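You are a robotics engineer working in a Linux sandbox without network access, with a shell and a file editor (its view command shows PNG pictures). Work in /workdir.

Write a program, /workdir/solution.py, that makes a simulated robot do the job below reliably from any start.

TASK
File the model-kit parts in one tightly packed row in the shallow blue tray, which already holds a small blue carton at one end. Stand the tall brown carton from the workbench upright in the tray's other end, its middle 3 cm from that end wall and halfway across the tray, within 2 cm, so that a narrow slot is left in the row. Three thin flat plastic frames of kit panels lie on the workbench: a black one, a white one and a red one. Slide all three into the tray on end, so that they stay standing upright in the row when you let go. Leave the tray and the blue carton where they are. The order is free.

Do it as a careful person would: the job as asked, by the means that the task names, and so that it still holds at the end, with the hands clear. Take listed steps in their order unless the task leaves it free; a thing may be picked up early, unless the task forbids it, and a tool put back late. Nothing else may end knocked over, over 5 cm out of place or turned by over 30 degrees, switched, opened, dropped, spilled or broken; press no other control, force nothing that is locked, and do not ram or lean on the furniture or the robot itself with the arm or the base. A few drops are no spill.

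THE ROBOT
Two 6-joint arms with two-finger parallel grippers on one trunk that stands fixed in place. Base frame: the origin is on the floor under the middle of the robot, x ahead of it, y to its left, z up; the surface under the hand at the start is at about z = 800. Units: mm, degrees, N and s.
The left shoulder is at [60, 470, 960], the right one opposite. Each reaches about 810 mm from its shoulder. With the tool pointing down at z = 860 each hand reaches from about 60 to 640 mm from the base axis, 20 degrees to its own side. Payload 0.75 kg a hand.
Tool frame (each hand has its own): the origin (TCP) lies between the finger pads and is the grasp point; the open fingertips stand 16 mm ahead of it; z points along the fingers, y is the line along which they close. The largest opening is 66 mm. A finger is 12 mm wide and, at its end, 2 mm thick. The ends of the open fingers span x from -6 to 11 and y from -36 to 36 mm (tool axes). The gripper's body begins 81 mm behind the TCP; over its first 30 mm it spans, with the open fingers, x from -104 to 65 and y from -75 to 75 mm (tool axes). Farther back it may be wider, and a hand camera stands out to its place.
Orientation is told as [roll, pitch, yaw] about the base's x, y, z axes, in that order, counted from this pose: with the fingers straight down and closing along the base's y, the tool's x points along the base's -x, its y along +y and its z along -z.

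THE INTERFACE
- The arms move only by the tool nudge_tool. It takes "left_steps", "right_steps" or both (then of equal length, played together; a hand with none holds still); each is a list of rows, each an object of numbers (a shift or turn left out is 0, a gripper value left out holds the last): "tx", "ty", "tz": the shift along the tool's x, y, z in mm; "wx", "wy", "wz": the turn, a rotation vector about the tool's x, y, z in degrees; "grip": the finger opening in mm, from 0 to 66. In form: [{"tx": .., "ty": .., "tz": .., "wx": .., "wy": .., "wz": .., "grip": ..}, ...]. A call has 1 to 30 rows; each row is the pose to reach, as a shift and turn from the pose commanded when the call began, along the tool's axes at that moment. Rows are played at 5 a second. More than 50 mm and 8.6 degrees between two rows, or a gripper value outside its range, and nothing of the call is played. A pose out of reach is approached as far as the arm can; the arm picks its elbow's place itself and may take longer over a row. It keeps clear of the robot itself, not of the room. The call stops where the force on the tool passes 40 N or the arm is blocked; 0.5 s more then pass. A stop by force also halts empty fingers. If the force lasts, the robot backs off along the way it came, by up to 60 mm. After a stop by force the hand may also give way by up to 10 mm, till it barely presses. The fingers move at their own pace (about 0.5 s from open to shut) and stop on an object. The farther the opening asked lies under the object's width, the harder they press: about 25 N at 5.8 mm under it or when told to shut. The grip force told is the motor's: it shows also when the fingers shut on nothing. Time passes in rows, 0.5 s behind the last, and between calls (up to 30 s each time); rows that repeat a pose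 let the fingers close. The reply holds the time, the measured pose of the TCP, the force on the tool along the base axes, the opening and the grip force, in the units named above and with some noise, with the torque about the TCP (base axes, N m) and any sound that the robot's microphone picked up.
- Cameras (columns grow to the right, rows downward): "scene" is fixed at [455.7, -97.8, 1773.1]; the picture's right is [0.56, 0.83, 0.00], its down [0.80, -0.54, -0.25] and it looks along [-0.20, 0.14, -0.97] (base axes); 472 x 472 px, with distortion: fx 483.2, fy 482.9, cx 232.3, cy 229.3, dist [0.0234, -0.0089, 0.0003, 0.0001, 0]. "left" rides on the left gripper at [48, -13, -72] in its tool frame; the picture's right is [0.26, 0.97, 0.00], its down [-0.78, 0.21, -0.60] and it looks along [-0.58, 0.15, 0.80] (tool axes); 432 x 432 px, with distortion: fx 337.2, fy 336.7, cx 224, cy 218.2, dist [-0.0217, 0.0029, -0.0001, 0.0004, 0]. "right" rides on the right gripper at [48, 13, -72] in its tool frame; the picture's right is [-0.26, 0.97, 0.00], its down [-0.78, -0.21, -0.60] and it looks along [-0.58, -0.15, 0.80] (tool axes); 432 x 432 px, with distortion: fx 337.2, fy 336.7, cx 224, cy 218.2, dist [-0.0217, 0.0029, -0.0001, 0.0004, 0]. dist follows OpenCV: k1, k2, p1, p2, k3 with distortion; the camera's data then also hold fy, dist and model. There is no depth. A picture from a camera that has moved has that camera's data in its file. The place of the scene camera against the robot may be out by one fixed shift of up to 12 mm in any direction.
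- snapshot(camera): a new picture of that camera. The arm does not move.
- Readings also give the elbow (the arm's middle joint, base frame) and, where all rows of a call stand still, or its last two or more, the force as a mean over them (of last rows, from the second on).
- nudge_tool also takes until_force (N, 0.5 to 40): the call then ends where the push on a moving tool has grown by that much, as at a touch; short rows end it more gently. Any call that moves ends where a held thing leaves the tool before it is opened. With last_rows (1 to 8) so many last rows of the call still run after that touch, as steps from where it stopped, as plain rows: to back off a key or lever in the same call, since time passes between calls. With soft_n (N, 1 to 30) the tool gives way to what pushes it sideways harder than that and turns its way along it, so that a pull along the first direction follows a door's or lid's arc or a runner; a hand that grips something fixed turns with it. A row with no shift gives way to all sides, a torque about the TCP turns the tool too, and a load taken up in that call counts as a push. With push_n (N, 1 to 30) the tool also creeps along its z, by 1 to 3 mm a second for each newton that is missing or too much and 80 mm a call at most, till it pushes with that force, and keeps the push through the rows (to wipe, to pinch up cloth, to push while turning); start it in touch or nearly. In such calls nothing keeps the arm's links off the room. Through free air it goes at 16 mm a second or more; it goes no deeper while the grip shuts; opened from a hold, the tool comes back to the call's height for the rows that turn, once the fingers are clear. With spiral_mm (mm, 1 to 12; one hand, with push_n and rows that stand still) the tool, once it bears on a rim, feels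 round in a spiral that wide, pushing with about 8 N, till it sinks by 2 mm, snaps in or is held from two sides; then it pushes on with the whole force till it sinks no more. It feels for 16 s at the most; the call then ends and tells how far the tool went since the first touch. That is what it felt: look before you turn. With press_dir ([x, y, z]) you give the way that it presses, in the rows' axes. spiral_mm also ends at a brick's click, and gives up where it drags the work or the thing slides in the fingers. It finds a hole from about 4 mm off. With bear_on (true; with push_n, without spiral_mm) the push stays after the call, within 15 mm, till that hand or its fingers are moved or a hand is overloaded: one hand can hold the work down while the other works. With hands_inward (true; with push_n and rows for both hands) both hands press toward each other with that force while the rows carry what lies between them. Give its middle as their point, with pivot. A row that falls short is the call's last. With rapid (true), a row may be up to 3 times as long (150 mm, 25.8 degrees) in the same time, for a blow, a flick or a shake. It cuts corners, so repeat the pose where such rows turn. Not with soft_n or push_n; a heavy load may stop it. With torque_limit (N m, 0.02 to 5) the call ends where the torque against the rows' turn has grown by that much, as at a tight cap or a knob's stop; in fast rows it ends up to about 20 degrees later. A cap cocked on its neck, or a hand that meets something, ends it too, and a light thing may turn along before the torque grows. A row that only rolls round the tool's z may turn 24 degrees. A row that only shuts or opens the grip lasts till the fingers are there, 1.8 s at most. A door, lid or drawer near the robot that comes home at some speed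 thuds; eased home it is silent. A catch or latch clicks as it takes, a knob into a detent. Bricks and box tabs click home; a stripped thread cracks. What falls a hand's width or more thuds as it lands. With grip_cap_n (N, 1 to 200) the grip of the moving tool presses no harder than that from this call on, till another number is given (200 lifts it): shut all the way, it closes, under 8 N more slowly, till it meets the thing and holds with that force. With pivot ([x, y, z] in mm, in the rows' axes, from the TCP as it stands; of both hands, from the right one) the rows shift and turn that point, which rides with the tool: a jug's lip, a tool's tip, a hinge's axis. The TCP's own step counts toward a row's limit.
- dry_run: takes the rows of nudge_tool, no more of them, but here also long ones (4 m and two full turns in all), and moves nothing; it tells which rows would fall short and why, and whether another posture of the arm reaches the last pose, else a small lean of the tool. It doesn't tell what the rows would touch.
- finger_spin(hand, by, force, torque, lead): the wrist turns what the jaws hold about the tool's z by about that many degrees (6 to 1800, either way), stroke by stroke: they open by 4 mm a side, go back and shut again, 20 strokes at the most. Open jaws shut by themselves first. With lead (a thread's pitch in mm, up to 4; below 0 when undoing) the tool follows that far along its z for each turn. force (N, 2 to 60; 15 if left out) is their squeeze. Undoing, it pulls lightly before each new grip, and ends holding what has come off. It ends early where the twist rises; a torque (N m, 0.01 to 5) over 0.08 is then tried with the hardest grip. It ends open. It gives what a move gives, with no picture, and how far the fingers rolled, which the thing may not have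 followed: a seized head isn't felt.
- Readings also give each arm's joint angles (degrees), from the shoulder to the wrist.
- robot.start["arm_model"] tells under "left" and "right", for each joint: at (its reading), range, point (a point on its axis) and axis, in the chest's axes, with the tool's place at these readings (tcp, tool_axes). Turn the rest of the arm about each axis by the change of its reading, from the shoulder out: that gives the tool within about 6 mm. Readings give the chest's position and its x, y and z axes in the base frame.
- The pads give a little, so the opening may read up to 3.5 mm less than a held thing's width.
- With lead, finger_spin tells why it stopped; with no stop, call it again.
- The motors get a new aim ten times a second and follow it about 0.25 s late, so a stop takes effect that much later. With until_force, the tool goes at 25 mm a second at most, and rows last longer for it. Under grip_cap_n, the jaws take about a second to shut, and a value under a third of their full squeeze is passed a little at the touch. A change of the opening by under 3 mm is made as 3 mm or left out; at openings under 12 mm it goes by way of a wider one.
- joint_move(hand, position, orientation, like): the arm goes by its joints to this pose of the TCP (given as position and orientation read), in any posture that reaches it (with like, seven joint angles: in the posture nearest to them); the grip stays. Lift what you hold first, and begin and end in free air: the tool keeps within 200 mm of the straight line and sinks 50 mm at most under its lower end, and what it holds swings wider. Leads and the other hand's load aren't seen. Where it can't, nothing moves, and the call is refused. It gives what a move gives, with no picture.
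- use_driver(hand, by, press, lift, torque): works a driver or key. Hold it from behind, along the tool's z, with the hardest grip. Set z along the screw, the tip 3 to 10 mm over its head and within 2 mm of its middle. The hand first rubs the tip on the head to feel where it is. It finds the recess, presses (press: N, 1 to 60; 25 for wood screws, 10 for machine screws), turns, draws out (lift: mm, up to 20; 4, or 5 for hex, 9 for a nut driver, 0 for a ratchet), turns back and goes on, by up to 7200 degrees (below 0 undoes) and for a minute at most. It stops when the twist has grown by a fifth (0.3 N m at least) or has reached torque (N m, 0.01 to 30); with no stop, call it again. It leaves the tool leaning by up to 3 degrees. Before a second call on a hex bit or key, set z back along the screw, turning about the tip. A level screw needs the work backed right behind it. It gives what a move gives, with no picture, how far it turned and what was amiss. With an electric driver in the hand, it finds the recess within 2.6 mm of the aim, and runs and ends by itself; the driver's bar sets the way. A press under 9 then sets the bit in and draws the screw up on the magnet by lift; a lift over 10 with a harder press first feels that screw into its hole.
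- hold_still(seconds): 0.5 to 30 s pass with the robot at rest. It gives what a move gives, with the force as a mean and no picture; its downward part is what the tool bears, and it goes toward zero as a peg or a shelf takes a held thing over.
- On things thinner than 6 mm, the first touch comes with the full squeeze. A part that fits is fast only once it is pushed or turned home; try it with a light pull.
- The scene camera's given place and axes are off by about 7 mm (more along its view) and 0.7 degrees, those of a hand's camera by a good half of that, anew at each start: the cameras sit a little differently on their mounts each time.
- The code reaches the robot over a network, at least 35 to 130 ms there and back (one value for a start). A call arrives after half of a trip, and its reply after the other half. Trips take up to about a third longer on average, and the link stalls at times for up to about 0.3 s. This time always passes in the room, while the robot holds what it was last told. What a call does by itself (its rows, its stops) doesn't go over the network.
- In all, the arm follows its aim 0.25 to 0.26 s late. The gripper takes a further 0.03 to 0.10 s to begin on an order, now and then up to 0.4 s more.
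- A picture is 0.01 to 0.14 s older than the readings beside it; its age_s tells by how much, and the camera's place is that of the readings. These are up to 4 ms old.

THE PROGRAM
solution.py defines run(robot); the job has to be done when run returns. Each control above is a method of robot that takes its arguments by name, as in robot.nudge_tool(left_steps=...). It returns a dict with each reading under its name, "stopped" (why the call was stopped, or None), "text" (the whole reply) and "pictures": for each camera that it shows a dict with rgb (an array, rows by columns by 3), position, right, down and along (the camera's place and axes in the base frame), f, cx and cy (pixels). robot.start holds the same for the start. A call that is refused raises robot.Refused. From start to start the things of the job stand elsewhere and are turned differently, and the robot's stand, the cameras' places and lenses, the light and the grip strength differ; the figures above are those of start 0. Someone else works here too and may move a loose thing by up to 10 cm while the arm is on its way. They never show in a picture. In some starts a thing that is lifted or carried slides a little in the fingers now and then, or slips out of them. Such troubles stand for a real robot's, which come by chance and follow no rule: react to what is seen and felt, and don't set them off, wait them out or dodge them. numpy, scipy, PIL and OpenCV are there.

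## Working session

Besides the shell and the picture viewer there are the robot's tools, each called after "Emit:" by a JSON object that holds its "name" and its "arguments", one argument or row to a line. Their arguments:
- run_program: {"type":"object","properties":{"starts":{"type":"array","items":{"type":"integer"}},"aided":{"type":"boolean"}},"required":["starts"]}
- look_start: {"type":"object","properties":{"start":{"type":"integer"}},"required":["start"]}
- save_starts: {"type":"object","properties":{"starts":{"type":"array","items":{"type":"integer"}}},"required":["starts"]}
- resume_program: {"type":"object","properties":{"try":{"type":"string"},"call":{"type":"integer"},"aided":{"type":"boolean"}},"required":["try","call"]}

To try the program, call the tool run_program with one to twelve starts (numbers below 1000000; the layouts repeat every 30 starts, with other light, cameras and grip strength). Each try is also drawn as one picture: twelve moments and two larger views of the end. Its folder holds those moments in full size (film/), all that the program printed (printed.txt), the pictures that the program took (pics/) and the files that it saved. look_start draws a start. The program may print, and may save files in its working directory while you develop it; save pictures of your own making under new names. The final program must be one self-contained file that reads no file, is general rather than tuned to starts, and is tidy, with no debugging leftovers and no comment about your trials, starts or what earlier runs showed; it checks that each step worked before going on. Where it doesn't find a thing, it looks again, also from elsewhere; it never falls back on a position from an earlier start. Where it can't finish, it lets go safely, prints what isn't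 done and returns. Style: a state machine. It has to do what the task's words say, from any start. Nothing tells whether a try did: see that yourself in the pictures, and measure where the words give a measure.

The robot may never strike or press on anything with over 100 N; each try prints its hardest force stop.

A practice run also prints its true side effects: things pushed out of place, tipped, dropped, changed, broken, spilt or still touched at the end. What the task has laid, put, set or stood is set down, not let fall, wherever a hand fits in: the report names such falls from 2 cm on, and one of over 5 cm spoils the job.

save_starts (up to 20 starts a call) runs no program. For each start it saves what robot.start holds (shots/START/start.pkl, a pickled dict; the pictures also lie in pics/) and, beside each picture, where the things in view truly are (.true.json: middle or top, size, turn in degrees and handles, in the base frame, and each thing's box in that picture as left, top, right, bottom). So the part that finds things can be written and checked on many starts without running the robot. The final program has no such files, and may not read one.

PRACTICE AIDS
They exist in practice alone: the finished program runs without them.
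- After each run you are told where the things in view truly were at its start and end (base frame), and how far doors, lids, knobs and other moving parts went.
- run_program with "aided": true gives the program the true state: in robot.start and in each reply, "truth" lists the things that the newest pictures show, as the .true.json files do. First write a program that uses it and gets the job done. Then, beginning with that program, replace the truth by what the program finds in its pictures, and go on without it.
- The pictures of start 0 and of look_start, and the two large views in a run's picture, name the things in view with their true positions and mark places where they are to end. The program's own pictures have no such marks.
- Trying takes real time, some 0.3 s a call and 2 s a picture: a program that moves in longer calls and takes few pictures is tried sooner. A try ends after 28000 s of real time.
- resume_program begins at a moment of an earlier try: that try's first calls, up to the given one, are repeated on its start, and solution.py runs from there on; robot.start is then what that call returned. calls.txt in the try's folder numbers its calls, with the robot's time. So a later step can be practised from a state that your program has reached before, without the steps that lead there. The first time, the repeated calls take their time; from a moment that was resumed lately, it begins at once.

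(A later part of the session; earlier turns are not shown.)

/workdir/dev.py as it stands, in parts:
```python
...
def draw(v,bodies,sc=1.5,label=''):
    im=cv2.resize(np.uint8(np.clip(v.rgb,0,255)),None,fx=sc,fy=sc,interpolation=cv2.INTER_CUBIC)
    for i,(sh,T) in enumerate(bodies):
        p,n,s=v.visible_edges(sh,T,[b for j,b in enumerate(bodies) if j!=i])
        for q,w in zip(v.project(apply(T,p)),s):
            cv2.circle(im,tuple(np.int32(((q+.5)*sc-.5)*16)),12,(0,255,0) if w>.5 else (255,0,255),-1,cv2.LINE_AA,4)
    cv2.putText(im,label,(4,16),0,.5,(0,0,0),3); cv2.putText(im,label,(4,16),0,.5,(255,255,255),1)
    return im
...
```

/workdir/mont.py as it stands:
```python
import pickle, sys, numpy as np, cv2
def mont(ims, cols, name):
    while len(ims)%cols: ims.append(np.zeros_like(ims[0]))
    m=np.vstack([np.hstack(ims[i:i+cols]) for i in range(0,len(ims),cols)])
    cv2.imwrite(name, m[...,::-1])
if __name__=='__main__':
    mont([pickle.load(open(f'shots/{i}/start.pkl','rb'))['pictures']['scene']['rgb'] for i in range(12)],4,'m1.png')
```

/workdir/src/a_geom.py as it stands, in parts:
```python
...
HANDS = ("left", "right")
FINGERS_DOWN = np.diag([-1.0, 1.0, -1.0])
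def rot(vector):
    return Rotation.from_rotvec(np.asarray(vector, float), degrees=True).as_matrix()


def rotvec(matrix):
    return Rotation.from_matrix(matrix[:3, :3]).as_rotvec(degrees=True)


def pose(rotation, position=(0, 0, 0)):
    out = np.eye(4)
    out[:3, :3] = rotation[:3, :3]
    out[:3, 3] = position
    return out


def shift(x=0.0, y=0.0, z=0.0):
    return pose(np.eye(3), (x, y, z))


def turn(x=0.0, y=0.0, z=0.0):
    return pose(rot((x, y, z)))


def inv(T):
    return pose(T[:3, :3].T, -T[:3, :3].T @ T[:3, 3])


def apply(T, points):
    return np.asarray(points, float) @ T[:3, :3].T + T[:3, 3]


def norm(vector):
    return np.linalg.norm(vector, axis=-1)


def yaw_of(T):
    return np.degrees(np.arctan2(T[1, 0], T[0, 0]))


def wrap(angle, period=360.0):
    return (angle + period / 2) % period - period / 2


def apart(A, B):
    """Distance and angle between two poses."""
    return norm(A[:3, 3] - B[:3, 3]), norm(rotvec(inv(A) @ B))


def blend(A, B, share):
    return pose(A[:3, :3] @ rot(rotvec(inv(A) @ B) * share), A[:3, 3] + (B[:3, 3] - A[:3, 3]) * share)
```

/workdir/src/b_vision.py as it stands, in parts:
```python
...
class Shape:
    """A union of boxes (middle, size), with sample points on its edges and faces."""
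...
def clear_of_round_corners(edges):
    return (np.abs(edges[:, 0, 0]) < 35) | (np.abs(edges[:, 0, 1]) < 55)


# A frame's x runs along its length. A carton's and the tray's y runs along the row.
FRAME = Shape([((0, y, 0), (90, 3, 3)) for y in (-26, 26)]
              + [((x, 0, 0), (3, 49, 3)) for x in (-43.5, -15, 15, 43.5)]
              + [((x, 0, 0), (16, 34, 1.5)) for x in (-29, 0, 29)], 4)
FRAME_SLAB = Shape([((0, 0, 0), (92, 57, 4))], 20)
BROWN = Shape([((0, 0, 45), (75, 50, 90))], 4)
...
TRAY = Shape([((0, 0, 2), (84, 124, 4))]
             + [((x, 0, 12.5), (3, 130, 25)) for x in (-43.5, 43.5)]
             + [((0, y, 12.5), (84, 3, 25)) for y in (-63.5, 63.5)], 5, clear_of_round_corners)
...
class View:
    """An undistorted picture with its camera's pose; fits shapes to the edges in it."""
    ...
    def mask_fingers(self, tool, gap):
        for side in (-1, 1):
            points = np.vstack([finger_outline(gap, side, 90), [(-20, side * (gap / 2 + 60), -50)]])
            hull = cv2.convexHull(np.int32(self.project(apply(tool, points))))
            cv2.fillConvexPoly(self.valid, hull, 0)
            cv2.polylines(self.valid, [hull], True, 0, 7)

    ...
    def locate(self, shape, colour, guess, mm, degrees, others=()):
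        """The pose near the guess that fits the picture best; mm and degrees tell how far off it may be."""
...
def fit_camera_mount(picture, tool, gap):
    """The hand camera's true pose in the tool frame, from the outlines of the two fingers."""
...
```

View /workdir/m1.png

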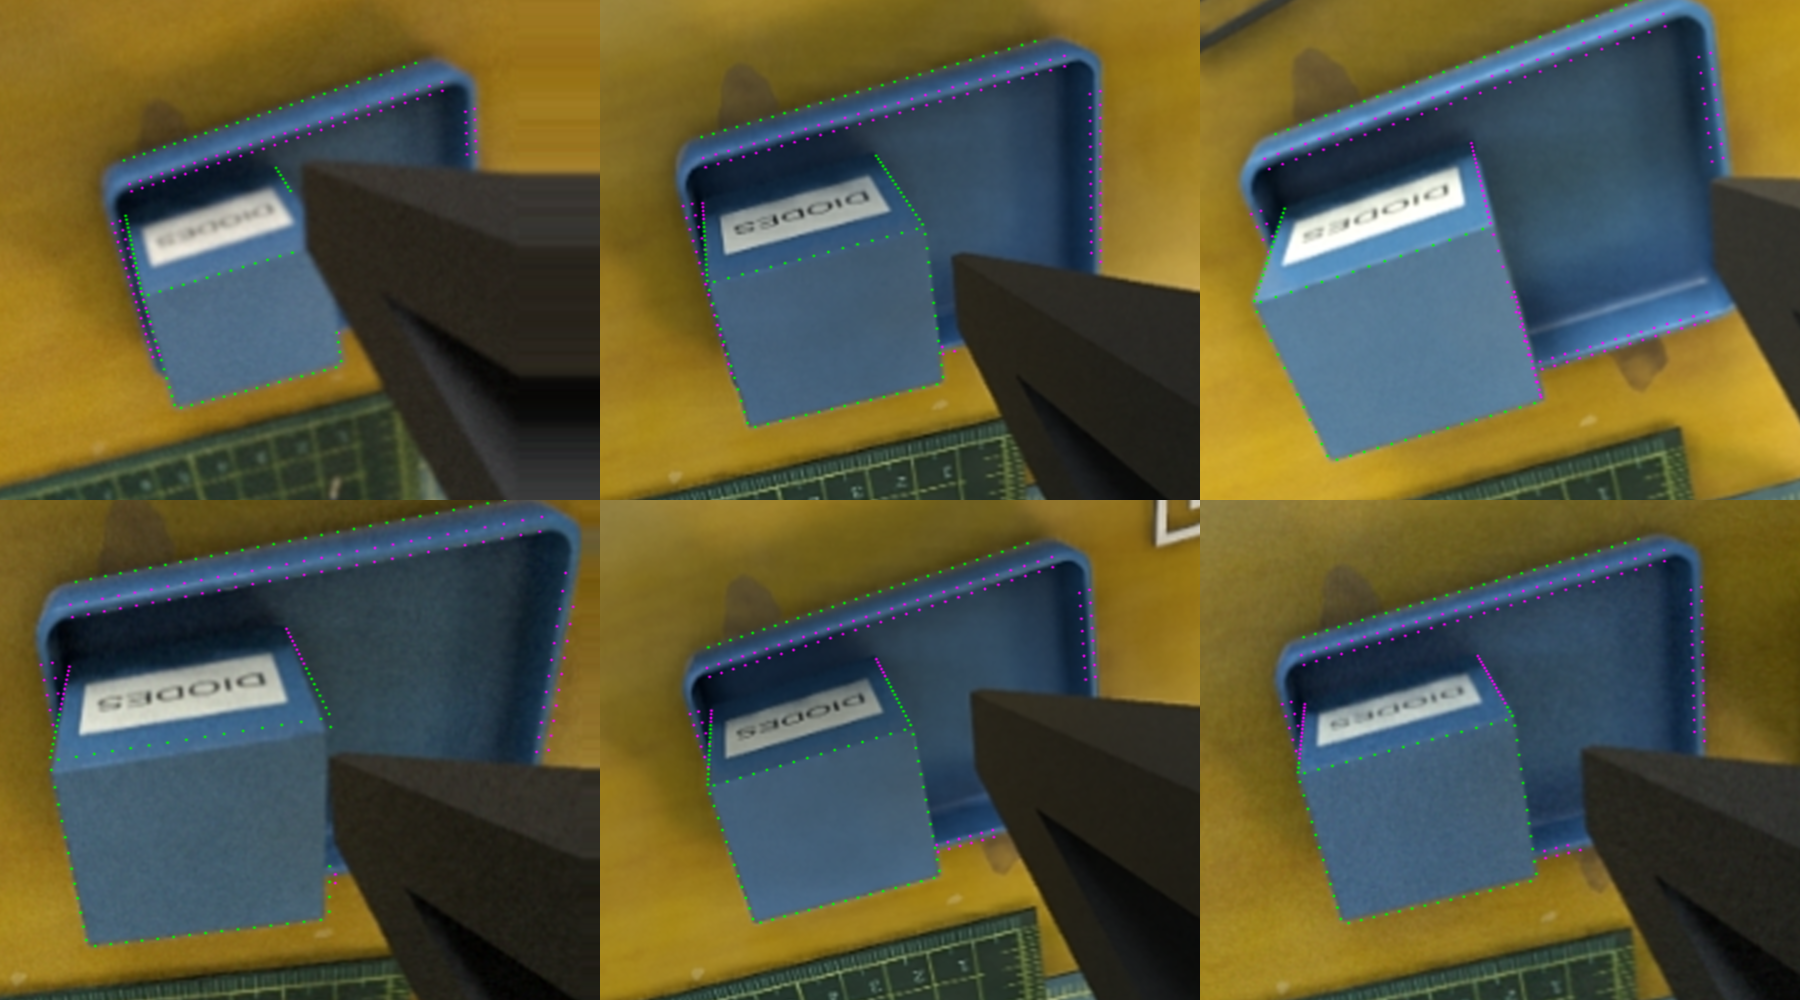

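```bash
cd /workdir
cat > src/exp2.py <<'E'
import pickle
FIX=rot((0,-90,0))@FINGERS_DOWN
class A:
    def __init__(s,robot,h):
        s.rb=robot; s.h=h; m=robot.start['arm_model'][h]; P=np.array(m['point'])
        s.sg=m['axis'][0][2]; s.sh=P[1]+[0,0,960]; s.l1=norm(P[3]-P[1]); s.l2=norm(P[5]-P[3]); s.l3=norm(m['tcp']-P[5])
        u=P[3]-P[1]; hd=np.radians(s.sg*m['at'][0]); s.off=np.degrees(np.arctan2(u[0]*np.cos(hd)+u[1]*np.sin(hd),u[2]))-m['at'][1]
        print(s.l1,s.l2,s.l3,s.off)
    def fk(s,q):
        return shift(*s.sh)@turn(z=s.sg*q[0])@turn(y=q[1]+s.off-90)@shift(s.l1)@turn(y=q[2]-s.off)@shift(s.l2)@turn(x=s.sg*q[3])@turn(y=q[4])@turn(x=s.sg*q[5])@shift(s.l3)@pose(FIX)
def row(D):
    return dict(zip(('tx','ty','tz','wx','wy','wz'),map(float,np.r_[D[:3,3],rotvec(D)])))
def run(robot):
    log=[]
    for h in HANDS:
        a=A(robot,h)
        for q0 in ([10,0,100,0,70,10],[35,35,65,40,45,-130]):
            q=np.array(q0,float); T=a.fk(q)
            try: r=robot.joint_move(hand=h,position=list(T[:3,3]),orientation=list(Rotation.from_matrix(T[:3,:3]@FINGERS_DOWN).as_euler('xyz',degrees=True)),like=list(np.insert(q,2,0)))
            except robot.Refused as e: print(e); continue
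            log.append((h,'jm',q.copy(),r,T))
            for st,n in [(3,3),(-3,3),(-3,3),(3,3),(2,1),(-2,1),(-1,1),(-.3,1),(-.1,1),(-.1,1),(.3,1),(.3,1),(.3,1),(.3,1),(.3,1),(.1,1),(.1,1),(0,10)]:
                rows=[row(inv(a.fk(q))@a.fk(q+st*(i+1)/n*np.array([1,-1,1,1,1,1]))) for i in range(n)]
                q=q+st*np.array([1,-1,1,1,1,1])
                r=robot.nudge_tool(**{h+'_steps':rows}); log.append((h,st,q.copy(),r,a.fk(q)))
    pickle.dump(log,open('log.pkl','wb'))
E
cat src/a_geom.py src/exp2.py > solution.py
```

```text
(no output)
```

Emit:
{"name": "run_program", "arguments": {
  "starts": [0,5,11]
}}

```text
start 0: the program ran to its end; ended at 57 s after 58 calls; force stops 0; side effects: none; picture: runs/004_start0/film.png
truly, at the start (base frame, mm): box of model ballast middle [413.0, 262.0, 845.0], turned 0.0 degrees; sprue of kit panels middle [405.0, -192.0, 801.0], turned 55.0 degrees; helping-hands stand middle [650.0, 86.0, 851.0], turned -91.0 degrees; sprue of kit panels middle [274.0, 143.0, 801.0], turned -66.0 degrees; sprue of kit panels middle [328.0, 344.0, 801.0], turned -77.0 degrees; box of model diodes middle [400.0, -30.0, 839.0], turned -90.0 degrees; parts tray middle [400.0, 0.0, 812.0], turned -90.0 degrees; notched model roof middle [570.0, 350.0, 810.0], turned -84.0 degrees; small craft mat middle [554.0, -72.0, 803.0], turned -90.0 degrees; magnifier middle [569.0, 85.0, 856.0], turned to -0.2 degrees (shut -5.0, open 95.0); spare clamp pin middle [629.0, 169.0, 851.0], turned to -0.0 degrees (shut -50.0, open 50.0); spare-clamp wing nut middle [639.0, 169.0, 863.0], turned to -0.0 degrees (shut -180.0, open 90.0); clip wing nut middle [647.0, 37.0, 895.0], turned to 0.0 degrees (shut -180.0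, open 90.0); stand cross bar middle [650.0, 97.0, 876.0], turned to -0.0 degrees (shut -60.0, open 60.0); model entrance steps middle [530.0, 510.0, 806.0], turned -86.0 degrees; clip arm middle [664.0, 26.0, 921.0], turned to -0.0 degrees (shut -60.0, open 60.0)
truly, at the end (base frame, mm): box of model ballast middle [413.0, 262.0, 845.0], turned 0.0 degrees; sprue of kit panels middle [405.0, -192.0, 801.0], turned 55.0 degrees; helping-hands stand middle [650.0, 86.0, 851.0], turned -91.0 degrees; sprue of kit panels middle [274.0, 143.0, 801.0], turned -66.0 degrees; sprue of kit panels middle [328.0, 344.0, 801.0], turned -77.0 degrees; magnifier middle [569.0, 85.0, 856.0], turned to -0.2 degrees (shut -5.0, open 95.0); clip arm middle [664.0, 26.0, 921.0], turned to -0.0 degrees (shut -60.0, open 60.0); wired light strip middle [676.0, 18.0, 947.0], turned -97.0 degrees; stand cross bar middle [650.0, 97.0, 876.0], turned to -0.0 degrees (shut -60.0, open 60.0); bar wing nut middle [663.0, 104.0, 879.0], turned to -0.0 degrees (shut -180.0, open 90.0); blue strip lead middle [654.0, -38.0, 846.0]; box of model diodes middle [400.0, -30.0, 839.0], turned -90.0 degrees; small craft mat middle [554.0, -72.0, 803.0], turned -90.0 degrees; spare-clamp wing nut middle [639.0, 169.0, 863.0], turned to -0.0 degrees (shut -180.0, open 90.0); spare clamp pin middle [629.0, 169.0, 851.0], turned to -0.0 degrees (shut -50.0, open 50.0); yellow strip lead middle [665.0, -101.0, 881.0]
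truly, parts that move: magnifier turns from -5 (shut) to 95 (open) degrees: -0.2 at the start, -0.2 to -0.2 on the way, -0.2 at the end; spare clamp pin turns from -50 (shut) to 50 (open) degrees: -0 at the start, -0 to -0 on the way, -0 at the end; spare-clamp wing nut turns from -180 (shut) to 90 (open) degrees: -0 at the start, -0 to -0 on the way, -0 at the end; clip wing nut turns from -180 (shut) to 90 (open) degrees: 0 at the start, 0 to 0 on the way, 0 at the end; stand cross bar turns from -60 (shut) to 60 (open) degrees: -0 at the start, -0 to -0 on the way, -0 at the end; clip arm turns from -60 (shut) to 60 (open) degrees: -0 at the start, -0 to -0 on the way, -0 at the end; crocodile clip turns from 0 (shut) to 26 (open) degrees: -0.1 at the start, -0.1 to -0.1 on the way, -0.1 at the end; bar wing nut turns from -180 (shut) to 90 (open) degrees: -0 at the start, -0 to -0 on the way, -0 at the end
305.8277619837676 300.014232995703 199.8163406731291 11.226564051273416
305.85614265533394 300.06809227240404 199.81025999682797 11.224987975242303
it found no way there; nothing moved

start 5: the program ran to its end; ended at 59 s after 58 calls; force stops 0; side effects: none; picture: runs/004_start5/film.png
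truly, at the start (base frame, mm): box of model ballast middle [392.0, 229.0, 845.0], turned 0.0 degrees; parts tray top [400.0, -50.0, 804.0], turned -90.0 degrees; sprue of kit panels middle [315.0, -312.0, 801.0], turned -114.0 degrees; helping-hands stand middle [650.0, 36.0, 851.0], turned -91.0 degrees; sprue of kit panels middle [372.0, 112.0, 801.0], turned -145.0 degrees; sprue of kit panels middle [268.0, 193.0, 801.0], turned 113.0 degrees; box of model diodes middle [400.0, -80.0, 839.0], turned -90.0 degrees; parts tray middle [400.0, -50.0, 812.0], turned -90.0 degrees; small craft mat middle [554.0, -122.0, 803.0], turned -90.0 degrees; magnifier middle [569.0, 35.0, 856.0], turned to -0.2 degrees (shut -5.0, open 95.0); magnifier wing nut middle [625.0, 31.0, 886.0], turned to 0.0 degrees (shut -180.0, open 90.0); clip wing nut middle [647.0, -13.0, 895.0], turned to 0.0 degrees (shut -180.0, open 90.0); spare clamp pin middle [629.0, 119.0, 851.0], turned to -0.0 degrees (shut -50.0, open 50.0); spare-clamp wing nut middle [639.0, 119.0, 863.0], turned to -0.0 degrees (shut -180.0, open 90.0); clip arm middle [664.0, -24.0, 921.0], turned to -0.0 degrees (shut -60.0, open 60.0); blue strip lead middle [654.0, -88.0, 846.0]
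truly, at the end (base frame, mm): box of model ballast middle [392.0, 229.0, 845.0], turned 0.0 degrees; parts tray top [400.0, -50.0, 804.0], turned -90.0 degrees; sprue of kit panels middle [315.0, -312.0, 801.0], turned -114.0 degrees; helping-hands stand middle [650.0, 36.0, 851.0], turned -91.0 degrees; sprue of kit panels middle [372.0, 112.0, 801.0], turned -145.0 degrees; sprue of kit panels middle [268.0, 193.0, 801.0], turned 113.0 degrees; magnifier middle [569.0, 35.0, 856.0], turned to -0.2 degrees (shut -5.0, open 95.0); magnifier wing nut middle [625.0, 31.0, 886.0], turned to 0.0 degrees (shut -180.0, open 90.0); clip wing nut middle [647.0, -13.0, 895.0], turned to 0.0 degrees (shut -180.0, open 90.0); stand cross bar middle [650.0, 47.0, 876.0], turned to -0.0 degrees (shut -60.0, open 60.0); clip arm middle [664.0, -24.0, 921.0], turned to -0.0 degrees (shut -60.0, open 60.0); bar wing nut middle [663.0, 54.0, 879.0], turned to -0.0 degrees (shut -180.0, open 90.0); wired light strip middle [676.0, -32.0, 947.0], turned -97.0 degrees; spare clamp pin middle [629.0, 119.0, 851.0], turned to -0.0 degrees (shut -50.0, open 50.0); spare-clamp wing nut middle [639.0, 119.0, 863.0], turned to -0.0 degrees (shut -180.0, open 90.0); box of model diodes middle [400.0, -80.0, 839.0], turned -90.0 degrees
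truly, parts that move: magnifier turns from -5 (shut) to 95 (open) degrees: -0.2 at the start, -0.2 to -0.2 on the way, -0.2 at the end; magnifier wing nut turns from -180 (shut) to 90 (open) degrees: 0 at the start, 0 to 0 on the way, 0 at the end; clip wing nut turns from -180 (shut) to 90 (open) degrees: 0 at the start, 0 to 0 on the way, 0 at the end; spare clamp pin turns from -50 (shut) to 50 (open) degrees: -0 at the start, -0 to -0 on the way, -0 at the end; spare-clamp wing nut turns from -180 (shut) to 90 (open) degrees: -0 at the start, -0 to -0 on the way, -0 at the end; clip arm turns from -60 (shut) to 60 (open) degrees: -0 at the start, -0 to -0 on the way, -0 at the end; stand cross bar turns from -60 (shut) to 60 (open) degrees: -0 at the start, -0 to -0 on the way, -0 at the end; crocodile clip turns from 0 (shut) to 26 (open) degrees: -0.1 at the start, -0.1 to -0.1 on the way, -0.1 at the end
305.82248118802517 300.019682687653 199.72047967096412 11.227099755178454
305.82859578528627 300.049129310518 199.72668825172065 11.221937680948802
it found no way there; nothing moved

start 11: the program ran to its end; ended at 59 s after 58 calls; force stops 0; side effects: none; picture: runs/004_start11/film.png
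truly, at the start (base frame, mm): box of model ballast middle [372.0, 110.0, 845.0], turned 0.0 degrees; parts tray top [400.0, -100.0, 804.0], turned -90.0 degrees; sprue of kit panels middle [317.0, -279.0, 801.0], turned 89.0 degrees; helping-hands stand middle [650.0, -14.0, 851.0], turned -92.0 degrees; sprue of kit panels middle [325.0, 21.0, 801.0], turned 88.0 degrees; sprue of kit panels middle [308.0, 219.0, 801.0], turned 6.0 degrees; box of model diodes middle [400.0, -130.0, 839.0], turned -90.0 degrees; parts tray middle [400.0, -100.0, 812.0], turned -90.0 degrees; magnifier middle [569.0, -16.0, 856.0], turned to -0.2 degrees (shut -5.0, open 95.0); small craft mat middle [554.0, -172.0, 803.0], turned -90.0 degrees; spare clamp pin middle [629.0, 69.0, 851.0], turned to -0.0 degrees (shut -50.0, open 50.0); magnifier wing nut middle [625.0, -20.0, 886.0], turned to 0.0 degrees (shut -180.0, open 90.0); spare-clamp wing nut middle [639.0, 69.0, 863.0], turned to -0.0 degrees (shut -180.0, open 90.0); notched model roof middle [570.0, 250.0, 810.0], turned -84.0 degrees; stand cross bar middle [650.0, -3.0, 876.0], turned to -0.0 degrees (shut -60.0, open 60.0); clip wing nut middle [647.0, -63.0, 895.0], turned to 0.0 degrees (shut -180.0, open 90.0)
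truly, at the end (base frame, mm): box of model ballast middle [372.0, 110.0, 845.0], turned 0.0 degrees; parts tray top [400.0, -100.0, 804.0], turned -90.0 degrees; sprue of kit panels middle [317.0, -279.0, 801.0], turned 89.0 degrees; helping-hands stand middle [650.0, -14.0, 851.0], turned -92.0 degrees; sprue of kit panels middle [325.0, 21.0, 801.0], turned 88.0 degrees; sprue of kit panels middle [308.0, 219.0, 801.0], turned 6.0 degrees; magnifier middle [569.0, -16.0, 856.0], turned to -0.2 degrees (shut -5.0, open 95.0); magnifier wing nut middle [625.0, -20.0, 886.0], turned to 0.0 degrees (shut -180.0, open 90.0); spare-clamp wing nut middle [639.0, 69.0, 863.0], turned to -0.0 degrees (shut -180.0, open 90.0); stand cross bar middle [650.0, -3.0, 876.0], turned to -0.0 degrees (shut -60.0, open 60.0); spare clamp pin middle [629.0, 69.0, 851.0], turned to -0.0 degrees (shut -50.0, open 50.0); bar wing nut middle [663.0, 4.0, 879.0], turned to -0.0 degrees (shut -180.0, open 90.0); clip wing nut middle [647.0, -63.0, 895.0], turned to 0.0 degrees (shut -180.0, open 90.0); clip arm middle [664.0, -74.0, 921.0], turned to -0.0 degrees (shut -60.0, open 60.0); wired light strip middle [676.0, -82.0, 947.0], turned -97.0 degrees; blue strip lead middle [654.0, -138.0, 846.0]
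truly, parts that move: magnifier turns from -5 (shut) to 95 (open) degrees: -0.2 at the start, -0.2 to -0.2 on the way, -0.2 at the end; spare clamp pin turns from -50 (shut) to 50 (open) degrees: -0 at the start, -0 to -0 on the way, -0 at the end; magnifier wing nut turns from -180 (shut) to 90 (open) degrees: 0 at the start, 0 to 0 on the way, 0 at the end; spare-clamp wing nut turns from -180 (shut) to 90 (open) degrees: -0 at the start, -0 to -0 on the way, -0 at the end; stand cross bar turns from -60 (shut) to 60 (open) degrees: -0 at the start, -0 to -0 on the way, -0 at the end; clip wing nut turns from -180 (shut) to 90 (open) degrees: 0 at the start, 0 to 0 on the way, 0 at the end; bar wing nut turns from -180 (shut) to 90 (open) degrees: -0 at the start, -0 to -0 on the way, -0 at the end; clip arm turns from -60 (shut) to 60 (open) degrees: -0 at the start, -0 to -0 on the way, -0 at the end
305.8994769528055 299.965914730324 199.81904313653394 11.230723247066908
305.83145685164567 300.003349981296 199.72115561452173 11.23257525811538
it found no way there; nothing moved
```

```bash
cd /workdir && cat > t1.py <<'E'
from dev import *
np.set_printoptions(precision=2)
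for s in (0,5,11):
    L=pickle.load(open(f'runs/004_start{s}/log.pkl','rb'))
    E=[q-np.delete(r[h+'_joint angles'],2) for h,st,q,r,T in L]
    for i,(h,st,q,r,T) in enumerate(L):
        if s==0 and i<19: print(h,st,E[i],E[i+19])
        if st=='jm': print(s,h,'f',(E[i+1]+E[i+4]-E[i+2]-E[i+3])/4,'g',(E[i+1]+E[i+4]+E[i+2]+E[i+3])/4)
E
python3 t1.py
```

```text
left jm [-0.3 -0.1  0.2  0.  -0.6 -0.1] [ 0.3 -0.3 -1.2  0.1 -0.1  0.2]
0 left f [ 0.17 -0.88  0.45  0.2   0.4   0.18] g [ 0.02 -1.23 -0.2   0.   -0.05  0.18]
left 3 [ 0.2 -2.1  0.3  0.1  0.3  0.3] [ 0.1 -2.9  0.1  0.6  0.4  0.4]
left -3 [ 0.  -0.3 -0.6 -0.4 -0.5  0.2] [-0.3 -0.2 -1.2  0.  -0.1 -0.1]
left -3 [-0.3 -0.4 -0.7  0.  -0.4 -0.2] [-0.2 -0.4 -0.9  0.  -0.2 -0.2]
left 3 [ 0.2 -2.1  0.2  0.3  0.4  0.4] [ 0.2 -2.7  0.1  0.7  0.2  0. ]
left 2 [ 0.4 -2.   0.3  0.2  0.2  0.4] [ 0.3 -2.3 -0.6  0.3  0.3  0.6]
left -2 [ 0.2  0.  -0.9 -0.5 -0.4  0.4] [ 0.  -0.3 -1.7 -0.5 -0.3  0.3]
left -1 [-0.1 -0.1 -1.  -0.2 -0.4 -0.1] [-0.1 -0.3 -1.2 -0.5 -0.1  0.5]
left -0.3 [ 0.  -0.3 -0.6 -0.2 -0.7  0. ] [-0.1 -0.4 -0.8  0.1 -0.3  0.2]
left -0.1 [-0.1 -0.2 -0.7 -0.1 -0.1 -0.1] [-0.1 -0.5 -0.6  0.1 -0.4  0.1]
left -0.1 [ 0.  -0.1 -0.8 -0.2 -0.1 -0.1] [-0.2 -0.7 -0.5  0.  -0.5  0. ]
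left 0.3 [ 0.3 -0.4 -0.5  0.1 -0.2  0.2] [ 0.2 -1.  -0.1  0.3 -0.1  0.3]
left 0.3 [ 0.2 -0.7 -0.2  0.4  0.1  0.2] [ 0.2 -1.3 -0.4 -0.   0.2  0.6]
left 0.3 [ 0.2 -1.   0.   0.3 -0.1  0.3] [-0.  -1.6 -0.2  0.6  0.4  0. ]
left 0.3 [ 0.  -1.3  0.1  0.4  0.1  0.2] [ 0.2 -1.9 -0.   0.5 -0.   0.1]
left 0.3 [ 0.2 -1.6  0.1  0.3  0.1  0.4] [ 0.1 -2.2 -0.   0.5  0.3  0. ]
left 0.1 [ 0.2 -1.7  0.1  0.4  0.2  0.4] [-0.  -2.3 -0.1  0.6  0.4 -0.1]
left 0.1 [ 0.3 -1.8  0.1 -0.   0.2  0.4] [-0.  -2.4 -0.2  0.7  0.4 -0.2]
left 0 [ 0.3 -1.8  0.1 -0.   0.2  0.4] [-0.  -2.4 -0.2  0.7  0.4 -0.2]
0 left f [ 0.2  -1.25  0.57  0.33  0.23  0.17] g [-0.05 -1.55 -0.48  0.33  0.07  0.03]
0 right f [ 0.17 -1.05  0.4   0.27  0.45  0.18] g [ 0.02 -1.1  -0.4  -0.02  0.05  0.23]
5 left f [ 0.15 -0.85  0.4   0.25  0.38  0.22] g [ 0.05 -1.05 -0.35 -0.05 -0.07  0.03]
5 left f [ 0.15 -1.35  0.65  0.33  0.1   0.07] g [ 0.   -1.55 -0.5   0.12 -0.05  0.17]
5 right f [ 0.12 -0.92  0.5   0.3   0.33  0.1 ] g [-0.02 -0.97 -0.45  0.   -0.08  0.1 ]
11 left f [ 0.15 -1.    0.43  0.18  0.3   0.1 ] g [ 0.   -1.   -0.47  0.02  0.    0.15]
11 left f [ 0.1  -1.38  0.35  0.25  0.32  0.03] g [ 0.   -1.67 -0.4   0.25  0.03  0.12]
11 right f [ 0.12 -0.97  0.5   0.25  0.3   0.07] g [-0.03 -1.12 -0.3  -0.   -0.2   0.02]
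```

```bash
cd /workdir && python3 - <<'E'
s=open('src/b_vision.py').read()
s=s.replace("""FRAME = Shape([((0, y, 0), (90, 3, 3)) for y in (-26, 26)]
              + [((x, 0, 0), (3, 49, 3)) for x in (-43.5, -15, 15, 43.5)]
              + [((x, 0, 0), (16, 34, 1.5)) for x in (-29, 0, 29)], 4)""","""FRAME = Shape([((0, y, 0), (90, 3, 2.6)) for y in (-26, 26)]
              + [((x, 0, 0), (3, 49, 2.6)) for x in (-43.5, -15, 15, 43.5)]
              + [((x, 0, -0.2), (16, 34, 0.8)) for x in (-29, 0, 29)], 4)""")
s=s.replace("""    return (np.abs(edges[:, 0, 0]) < 35) | (np.abs(edges[:, 0, 1]) < 55)""","""    x, y, z = np.abs(edges[:, 0]).T
    return ((x < 35) | (y < 55)) & (z > 10)""")
open('src/b_vision.py','w').write(s)
E
cat > src/c_arm.py <<'E'
# ---------------------------------------------------------------- arms

OPEN = 66.0
TIP_CORNERS = np.array([(6.72, 0, 16), (-2.97, 0, 16)])
FLANGE_TO_TOOL = rot((0, -90, 0)) @ FINGERS_DOWN


class Trouble(Exception):
    """A step did not work."""


def tilted(tilt):
    """Fingers down and closing along y, then leaned so that they point towards +x."""
    return turn(y=-tilt) @ pose(FINGERS_DOWN)


def about(axis, angle):
    c, s = np.cos(np.radians(angle)), np.sin(np.radians(angle))
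    i, j = (axis + 1) % 3, (axis + 2) % 3
    out = np.eye(3)
    out[i, i], out[i, j], out[j, i], out[j, j] = c, -s, s, c
    return out


class Arm:
    """One arm: kinematics, friction-compensated moves, and its hand camera."""

    def __init__(self, robot, hand):
        self.robot, self.hand = robot, hand
        model = robot.start["arm_model"][hand]
        points = np.array(model["point"])
        self.sign = round(model["axis"][0][2])
        self.shoulder = points[1] + robot.start["chest position"]
        self.upper, self.fore = norm(points[3] - points[1]), norm(points[5] - points[3])
        self.hand_length = norm(model["tcp"] - points[5])
        upper = (points[3] - points[1]) @ about(2, self.sign * model["at"][0])
        self.crook = np.degrees(np.arctan2(upper[0], upper[2])) - model["at"][1]
        self.limits = np.delete(model["range"], 2, 0)
        self.lean, self.offset = np.eye(3), np.zeros(3)
        self.slack = np.zeros(6)
        self.read(robot.start)
        self.mount = inv(self.tool) @ View(robot.start["pictures"][hand]).T

    def read(self, reply):
        self.gap = reply[self.hand + "_finger_gap"]
        self.force = np.array(reply[self.hand + "_force"])
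        angles = Rotation.from_euler("xyz", reply[self.hand + "_orientation"], degrees=True)
        self.reading = pose(angles.as_matrix() @ FINGERS_DOWN, reply[self.hand + "_position"])
        told = np.delete(reply[self.hand + "_joint angles"], 2)
        finer = self.joints_for(self.reading, told[4])
        self.joints = finer if finer is not None and np.abs(finer - told).max() < 2 else told

    @property
    def tool(self):
        """The tool's pose: the reading, corrected by what the hand camera last showed."""
        return pose(self.lean @ self.reading[:3, :3], self.reading[:3, 3] + self.offset)

    def correct(self, tool):
        self.lean, self.offset = tool[:3, :3] @ self.reading[:3, :3].T, tool[:3, 3] - self.reading[:3, 3]

    def pose_at(self, q):
        waist = about(2, self.sign * q[0])
        upper, fore = waist @ about(1, q[1] + self.crook - 90), waist @ about(1, q[1] + q[2] - 90)
        flange = fore @ about(0, self.sign * q[3]) @ about(1, q[4]) @ about(0, self.sign * q[5])
        reach = upper[:, 0] * self.upper + fore[:, 0] * self.fore + flange[:, 0] * self.hand_length
        return pose(flange @ FLANGE_TO_TOOL, self.shoulder + reach)

    def joints_for(self, T, wrist=1):
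        """Elbow-up joint angles for a pose, the wrist bent to the given side; None if out of reach."""
        x, y, z = T[:3, 3] - T[:3, 2] * self.hand_length - self.shoulder
        cosine = (x * x + y * y + z * z - self.upper ** 2 - self.fore ** 2) / (2 * self.upper * self.fore)
        if abs(cosine) > 1:
            return None
        bend = np.arccos(cosine)
        rise = np.arctan2(z, np.hypot(x, y)) + np.arctan2(self.fore * np.sin(bend), self.upper + self.fore * cosine)
        heading, rise, bend = np.degrees([np.arctan2(y, x), rise, bend])
        rest = (about(2, heading) @ about(1, bend - rise)).T @ T[:3, :3] @ FLANGE_TO_TOOL.T
        side = 1 if wrist >= 0 else -1
        roll, pitch, spin = np.degrees([np.arctan2(side * rest[1, 0], -side * rest[2, 0]),
                                        side * np.arccos(np.clip(rest[0, 0], -1, 1)),
                                        np.arctan2(side * rest[0, 1], side * rest[0, 2])])
        q = np.array([self.sign * heading, 90 - self.crook - rise, bend + self.crook,
                      self.sign * roll, pitch, self.sign * spin])
        return q if np.all((q > self.limits[:, 0]) & (q < self.limits[:, 1])) else None

    def solve(self, T):
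        q = self.joints_for(pose(self.lean.T @ T[:3, :3], T[:3, 3] - self.offset), self.joints[4])
        if q is None:
            raise Trouble(f"the {self.hand} arm cannot reach {np.round(T[:3, 3])}")
        return q

    def friction_band(self, q):
        """How far each joint's aim has to lie below and above its angle before the joint moves."""
        lever = (self.upper * np.sin(np.radians(q[1] + self.crook)) + self.fore * np.sin(np.radians(q[1] + q[2])))
        return (np.array([-0.15, -0.0056 * max(lever, 150), -0.85, -0.22, -0.3, -0.12]),
                np.array([0.15, -0.2, 0.08, 0.28, 0.28, 0.2]))

    def play(self, path, **options):
        """Follow a list of joint angles, leading each joint by its friction; tells why it stopped, if it did."""
        for first in range(0, len(path), 30):
            origin = inv(self.pose_at(self.joints + self.slack))
            slack, before, run, rows = self.slack, self.joints, np.zeros(6), []
            for q in path[first:first + 30]:
                low, high = self.friction_band(q)
                step = q - before
                run = np.where(run * step >= 0, run, 0) + step
                wanted = np.where(run > 0, high, low)
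                keep = (np.abs(run) < 0.06) | ((np.abs(run) < 1) & ((slack - wanted) * run > 0))
                slack, before = np.where(keep, slack, wanted), q
                change = origin @ self.pose_at(q + slack)
                rows.append(dict(zip(("tx", "ty", "tz", "wx", "wy", "wz"),
                                     map(float, (*change[:3, 3], *rotvec(change))))))
            reply = self.robot.nudge_tool(**{self.hand + "_steps": rows}, **options)
            self.read(reply)
            if reply["stopped"]:
                self.slack = np.clip(0, low, high)
                return reply["stopped"]
            self.slack = np.clip(before + slack - self.joints, np.where(run > 2, high - 0.4, low - 0.4),
                                 np.where(run < -2, low + 0.4, high + 0.4))
        return None

    def in_rows(self, path, mm, degrees):
        """Thin a dense joint path to rows of at most that length, eased in and out."""
        poses = [self.pose_at(q) for q in path]
        steps = np.array([apart(a, b) for a, b in zip(poses, poses[1:])]) / (mm, degrees)
        swings = np.abs(np.diff(path, axis=0)).max(1) / (1.6 * degrees)
        clock = np.r_[0, np.cumsum(np.maximum(steps.max(1), swings) + 1e-6)]
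        share = np.linspace(0, 1, int(1.3 * clock[-1]) + 2)[1:]
        ticks = clock[-1] * (share - 0.3 * np.sin(2 * np.pi * share) / (2 * np.pi))
        return np.array([np.interp(ticks, clock, column) for column in np.transpose(path)]).T

    def follow(self, path, mm=30.0, degrees=6.5):
        stopped = self.play(self.in_rows([self.joints, *path], mm, degrees))
        if stopped:
            raise Trouble(f"the {self.hand} arm was stopped: {stopped}")

    def line(self, T, mm=20.0):
        """Move the tool straight to a pose."""
        path = [self.solve(blend(self.tool, T, share)) for share in np.linspace(0, 1, 21)[1:]]
        if np.abs(np.diff([self.joints, *path], axis=0)).max() > 60:
            raise Trouble(f"the {self.hand} wrist would flip over")
        self.follow(path, mm)

    def settle(self, T, mm=10.0, within=1.0, tries=4):
        """Move straight to a pose and trim until the reading agrees with it."""
        for _ in range(tries):
            self.line(T, mm)
            distance, angle = apart(self.tool, T)
            if distance < within and angle < 0.6 * within:
                break

    def grip(self, opening, cap=200):
        self.read(self.robot.nudge_tool(**{self.hand + "_steps": [{"grip": float(opening)}] * 2}, grip_cap_n=cap))

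    def picture(self):
        return self.robot.snapshot(camera=self.hand)["pictures"][self.hand]

    def look(self):
        self.read(self.robot.hold_still(seconds=0.5))
        view = View(self.picture(), self.tool @ self.mount)
        view.mask_fingers(self.tool, self.gap)
        return view


E
cat > src/x_log.py <<'E'

# ---- development logging (not part of the final program)
import pickle, traceback, builtins
LOG = []
class Logged:
    def __init__(s, robot):
        s.robot = robot; s.start = robot.start; s.Refused = robot.Refused; s.n = 0
        LOG.append(('call', 'start', {}, robot.start, 0))
    def __getattr__(s, n):
        f = getattr(s.robot, n)
        def g(**k):
            r = f(**k); s.n += 1
            rr = dict(r)
            if 'truth' in rr: rr['truth'] = [t for t in rr['truth'] if any(w in t['name'] for w in ('ballast', 'sprue', 'diodes', 'parts tray'))]
            LOG.append(('call', n, k, rr, s.n)); return r
        return g
def note(*a):
    with np.printoptions(precision=1, suppress=True, linewidth=200):
        LOG.append(('note', ' '.join(('%.2f' % x) if isinstance(x, float) else str(x) for x in a)))
def six(T): return np.r_[T[:3, 3], rotvec(T)]
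def _name(shape): return [k for k, v in globals().items() if v is shape][:1] or [[(m, 2 * h) for m, h in zip(shape.middle, shape.half)]]
_init, _locate, _mask = View.__init__, View.locate, View.mask_fingers
def _init2(s, picture, camera=None):
    _init(s, picture, camera); s.rec = dict(picture=picture, T=s.T, mask=None)
def _mask2(s, tool, gap):
    _mask(s, tool, gap); s.rec['mask'] = (inv(s.T) @ tool, gap)
def _locate2(s, shape, colour, guess, mm, degrees, others=(), **k):
    f = _locate(s, shape, colour, guess, mm, degrees, others, **k)
    LOG.append(('fit', s.rec, s.T, _name(shape)[0], colour, guess, mm, degrees, [(_name(a)[0], T) for a, T in others], f.T, f.edges, f.colour, f.spread))
    return f
View.__init__, View.locate, View.mask_fingers = _init2, _locate2, _mask2
def print(*a): note(*a); builtins.print(*a)
_run = run
def run(robot):
    try: _run(Logged(robot))
    except Exception: print(traceback.format_exc()[-700:])
    finally: pickle.dump(LOG, open('log.pkl', 'wb'))
E
cat > src/exp3.py <<'E'
def T_truth(things):
    out={}
    things=[t for t in things if 'centre' in t]
    for t in things:
        c=t['centre']
        if 'ballast' in t['name']: out['brown']=shift(c[0],c[1],c[2]-45)@turn(z=t['yaw'])
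        if 'diodes' in t['name']: out['blue']=shift(c[0],c[1],804)@turn(z=t['yaw']+90)
        if 'parts tray' in t['name']: out['tray']=shift(c[0],c[1],800)@turn(z=t['yaw']+90)
    fr=sorted([t for t in things if 'sprue' in t['name']],key=lambda t:t['centre'][1])
    for n,t in zip(('black','white','red'),fr): out[n]=shift(*t['centre'][:2],801.3)@turn(z=t['yaw']+90)
    return out
def level(arm,view,T,z):
    flat=shift(T[0,3],T[1,3],z)@turn(z=yaw_of(T))
    tool=flat@inv(T)@arm.tool
    back=shift(*(arm.tool[:2,3]-tool[:2,3]))
    arm.correct(back@tool); view.T=arm.tool@arm.mount
    note('level',arm.hand,rotvec(arm.lean),arm.offset)
    return back@flat
def swing(arm,T):
    q=arm.solve(T); note('swing',arm.hand,q)
    arm.follow(list(np.linspace(arm.joints,q,40)[1:]))
def pinch(tilt,x,z):
    G=tilted(tilt); c=apply(G,TIP_CORNERS)
    return shift(x-c[:,0].mean(),0,z-c[:,2].min())@G
def aim(arm,R,p,d,px=(0,-.15,1)):
    C=pose(R)@arm.mount
    return pose(R,p-apply(C,np.array(px)*d))
BOTH=Shape([(m,2*h) for m,h in zip(TRAY.middle,TRAY.half)]+[((0,-30,39),(50,60,70))],4,clear_of_round_corners)
def tr(robot):
    t=robot.snapshot(camera='scene')['truth']
    note('truth',[(x['name'][-4:],x['centre'],x['yaw'],x['tilt']) for x in t if 'centre' in x and any(w in x['name'] for w in ('ballast','sprue','diodes','parts tray'))])
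    return T_truth(t)
def run(robot):
    W=T_truth(robot.start['truth'])
    L,R=Arm(robot,'left'),Arm(robot,'right')
    for a in (L,R):
        a.mount,q=fit_camera_mount(robot.start['pictures'][a.hand],a.tool,a.gap); note('mount',a.mount[:3,3],q)
    B=W['brown']; G=pinch(35,0,70)
    swing(L,aim(L,B@G,apply(B,(0,0,80)),190,(0,-.4,1)))
    for T in (shift(-30,0,50),shift(-10,0,25),None):
        v=L.look(); f=v.locate(BROWN,'brown',B,12,4); B=level(L,v,f.T,800)
        if T is not None: L.settle(B@T@G); note('err',six(inv(B@T@G)@L.tool))
    L.settle(B@G); L.grip(0,15); note('gap',L.gap,L.force)
    H=inv(L.tool)@B
    L.line(shift(z=40)@L.tool); note(L.force,L.gap); L.look(); tr(robot)
    Y=W['tray']
    swing(R,aim(R,turn(z=25)@tilted(5),apply(Y,(0,15,35)),230))
    v=R.look(); f=v.locate(BOTH,'blue',Y,15,4); Yr=level(R,v,f.T,800)
    goal=shift(0,31,36)
    L.settle(Y@shift(0,60,40)@inv(H),20)
    rel=shift(0,60,40)
    for goal in (shift(0,32,33),shift(0,32,30),shift(0,33,15),shift(0,36.5,7),shift(0,37,1),None):
        v=R.look(); f=v.locate(BROWN,'brown',Yr@rel,8,3,[(BOTH,Yr)]); rel=inv(Yr)@f.T
        note('rel',six(rel),L.force); t=[x for x in LOG if x[0]=='call'][-1][3]['truth']; note([(x['centre'],x['yaw'],x['tilt']) for x in t if 'ballast' in x['name']])
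        if goal is None: break
        H=inv(L.tool)@Y@rel
        L.settle(Y@goal@inv(H),5,tries=1 if goal[2,3]<4 else 3)
    L.grip(57); L.line(shift(-10,0,40)@L.tool,8); L.grip(66); L.line(shift(-60,120,60)@L.tool)
    R.look(); W['brown']=tr(robot)['brown']
    R.line(shift(z=70)@R.tool)
    F=W['black']
    if abs(wrap(yaw_of(F)-20))>90: F=F@turn(z=180)
    G=pinch(30,-34,-1.3)
    swing(R,F@shift(-10,0,130)@G); R.line(F@shift(-10,0,55)@G)
    for T in (shift(0,0,14),shift(0,0,7),shift(z=-2),None):
        v=R.look(); f=v.locate(FRAME,'black',F,10,3); F=level(R,v,f.T,801.3); note('rel',six(inv(F)@R.tool@inv(G)),R.force)
        if T is not None: R.settle(F@T@G,6,tries=3 if T[2,3]>0 else 1)
    R.grip(0,10); note('gap',R.gap,R.force)
    H=inv(R.tool)@F
    def inhand(H):
        v=R.look(); f=v.locate(FRAME,'black',R.tool@H,3,3); H=inv(R.tool)@f.T; note('inhand',six(G@H),R.gap); return v,H
    v,H=inhand(H)
    R.line(shift(z=20)@R.tool,6); v,H=inhand(H)
    R.line(shift(z=180)@R.tool)
    hang=pose(np.array([[0,0,-1],[1,0,0],[0,-1,0.]]).T)@shift(-45)
    swing(R,Y@shift(0,-20,160)@hang@inv(H)); v,H=inhand(H)
    swing(L,aim(L,turn(z=-15)@tilted(25),apply(Y,(0,8,70)),200))
    R.line(Y@shift(0,-8,112)@hang@inv(H))
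    Yr=Y
    for goal in ((0,-6,100),(0,-4,84),(0,9,84),(0,10,64),(0,10,30),(0,10,6),None):
        v,H=inhand(H)
        f=v.locate(BOTH,'blue',Yr,10,3,[(FRAME_SLAB,R.tool@H),(BROWN,Yr@inv(Y)@W['brown'])]); Yr=level(R,v,f.T,800)
        note('foot',six(inv(Yr)@R.tool@H@inv(hang))); t=[x for x in LOG if x[0]=='call'][-1][3]['truth']; note([(x['centre'],x['yaw'],x['tilt']) for x in t if 'sprue' in x['name']])
        L.look()
        if goal is None: break
        R.settle(Yr@shift(*goal)@hang@inv(H),5,tries=3)
    R.grip(64); R.look(); R.line(shift(0,-25,15)@R.tool,6); R.line(shift(0,20,70)@R.tool); R.look(); L.look(); tr(robot)
E
cat > show.py <<'E'
from dev import *
def shp(n): return globals()[n] if isinstance(n,str) else Shape(n,4,clear_of_round_corners)
def load(run): return pickle.load(open((glob.glob(f'/workdir/runs/{run}')+glob.glob(f'/workdir/runs/{run}_*'))[0]+'/log.pkl','rb'))
def mkview(e):
    v=View(e[1]['picture'],e[2])
    if e[1]['mask']: v.mask_fingers(e[2]@e[1]['mask'][0],e[1]['mask'][1])
    return v
def pics(L):
    P=[]
    for e in L:
        if e[0]=='call' and e[1]=='snapshot': P.append([e[3]['pictures'][e[2]['camera']],[],e[4],e[3].get('truth')])
        if e[0]=='fit':
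            for p in P:
                if p[0] is e[1]['picture']: p[1].append(e)
    return P
def text(L,fits=True):
    k=-1; out=[]
    for e in L:
        if e[0]=='call' and e[1]=='snapshot': k+=1; n=e[4]
        if e[0]=='call' and e[3].get('stopped'): out.append(f'STOP {e[4]} {e[3]["stopped"]}')
        if e[0]=='note': out.append(f'#{k} '+e[1])
        if e[0]=='fit' and fits: out.append(f'#{k} c{n} fit {e[3] if isinstance(e[3],str) else "*"} {e[4]} {e[10]:.2f} {e[11]:.2f}')
    return out
if __name__=='__main__':
    L=load(sys.argv[1])
    if len(sys.argv)==2: print('\n'.join(text(L)))
    else:
        P=pics(L); ims=[]; ids=eval('np.r_['+sys.argv[2]+']'); sc=float(sys.argv[3]) if len(sys.argv)>3 else 1
        for i in ids:
            p,fs,n,_=P[i]
            if fs:
                v=mkview(fs[-1]); last={(str(e[3]),e[4]):e for e in fs}; fs=list(last.values())
                im=draw(v,[(shp(e[3]),v.T@inv(e[2])@e[9]) for e in fs],sc,f'#{i} '+' '.join('%.2f'%e[10] for e in fs))
            else: im=draw(View(p),[],sc,f'#{i}')
            ims.append(cv2.resize(im,(int(432*sc),)*2))
        mont(ims,min(len(ims),int(4.4/sc)),'/workdir/m1.png')
E
cat src/[a-c]_*.py src/exp3.py src/x_log.py > solution.py
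```

```text
(no output)
```

Emit:
{"name": "run_program", "arguments": {
  "starts": [0],
  "aided": true
}}

```text
start 0: the program ran to its end; ended at 140 s after 144 calls; force stops 0; side effects: none; picture: runs/005_start0/film.png
truly, at the start (base frame, mm): box of model ballast middle [413.0, 262.0, 845.0], turned 0.0 degrees; sprue of kit panels middle [405.0, -192.0, 801.0], turned 55.0 degrees; helping-hands stand middle [650.0, 86.0, 851.0], turned -91.0 degrees; sprue of kit panels middle [274.0, 143.0, 801.0], turned -66.0 degrees; sprue of kit panels middle [328.0, 344.0, 801.0], turned -77.0 degrees; box of model diodes middle [400.0, -30.0, 839.0], turned -90.0 degrees; parts tray middle [400.0, 0.0, 812.0], turned -90.0 degrees; notched model roof middle [570.0, 350.0, 810.0], turned -84.0 degrees; small craft mat middle [554.0, -72.0, 803.0], turned -90.0 degrees; magnifier middle [569.0, 85.0, 856.0], turned to -0.2 degrees (shut -5.0, open 95.0); spare clamp pin middle [629.0, 169.0, 851.0], turned to -0.0 degrees (shut -50.0, open 50.0); spare-clamp wing nut middle [639.0, 169.0, 863.0], turned to -0.0 degrees (shut -180.0, open 90.0); clip wing nut middle [647.0, 37.0, 895.0], turned to 0.0 degrees (shut -180.0, open 90.0); stand cross bar middle [650.0, 97.0, 876.0], turned to -0.0 degrees (shut -60.0, open 60.0); model entrance steps middle [530.0, 510.0, 806.0], turned -86.0 degrees; clip arm middle [664.0, 26.0, 921.0], turned to -0.0 degrees (shut -60.0, open 60.0)
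truly, at the end (base frame, mm): box of model ballast middle [400.0, 126.0, 845.0], turned 0.0 degrees; parts tray top [400.0, 0.0, 804.0], turned -90.0 degrees; sprue of kit panels middle [402.0, 10.0, 849.0], turned 0.0 degrees; helping-hands stand middle [650.0, 86.0, 851.0], turned -91.0 degrees; sprue of kit panels middle [274.0, 143.0, 801.0], turned -66.0 degrees; sprue of kit panels middle [328.0, 344.0, 801.0], turned -77.0 degrees; box of model diodes middle [400.0, -30.0, 839.0], turned -90.0 degrees; parts tray middle [400.0, 0.0, 812.0], turned -90.0 degrees; magnifier middle [569.0, 85.0, 856.0], turned to -0.2 degrees (shut -5.0, open 95.0); small craft mat middle [554.0, -72.0, 803.0], turned -90.0 degrees; magnifier wing nut middle [625.0, 81.0, 886.0], turned to 0.0 degrees (shut -180.0, open 90.0); clip wing nut middle [647.0, 37.0, 895.0], turned to 0.0 degrees (shut -180.0, open 90.0); clip arm middle [664.0, 26.0, 921.0], turned to -0.0 degrees (shut -60.0, open 60.0); wired light strip middle [676.0, 18.0, 947.0], turned -97.0 degrees; blue strip lead middle [654.0, -38.0, 846.0]; stand cross bar middle [650.0, 97.0, 876.0], turned to -0.0 degrees (shut -60.0, open 60.0)
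truly, parts that move: magnifier turns from -5 (shut) to 95 (open) degrees: -0.2 at the start, -0.2 to -0.2 on the way, -0.2 at the end; spare clamp pin turns from -50 (shut) to 50 (open) degrees: -0 at the start, -0 to -0 on the way, -0 at the end; spare-clamp wing nut turns from -180 (shut) to 90 (open) degrees: -0 at the start, -0 to -0 on the way, -0 at the end; clip wing nut turns from -180 (shut) to 90 (open) degrees: 0 at the start, 0 to 0 on the way, 0 at the end; stand cross bar turns from -60 (shut) to 60 (open) degrees: -0 at the start, -0 to -0 on the way, -0 at the end; clip arm turns from -60 (shut) to 60 (open) degrees: -0 at the start, -0 to -0 on the way, -0 at the end; bar wing nut turns from -180 (shut) to 90 (open) degrees: -0 at the start, -0 to -0 on the way, -0 at the end; magnifier wing nut turns from -180 (shut) to 90 (open) degrees: 0 at the start, 0 to 0 on the way, 0 at the end
```

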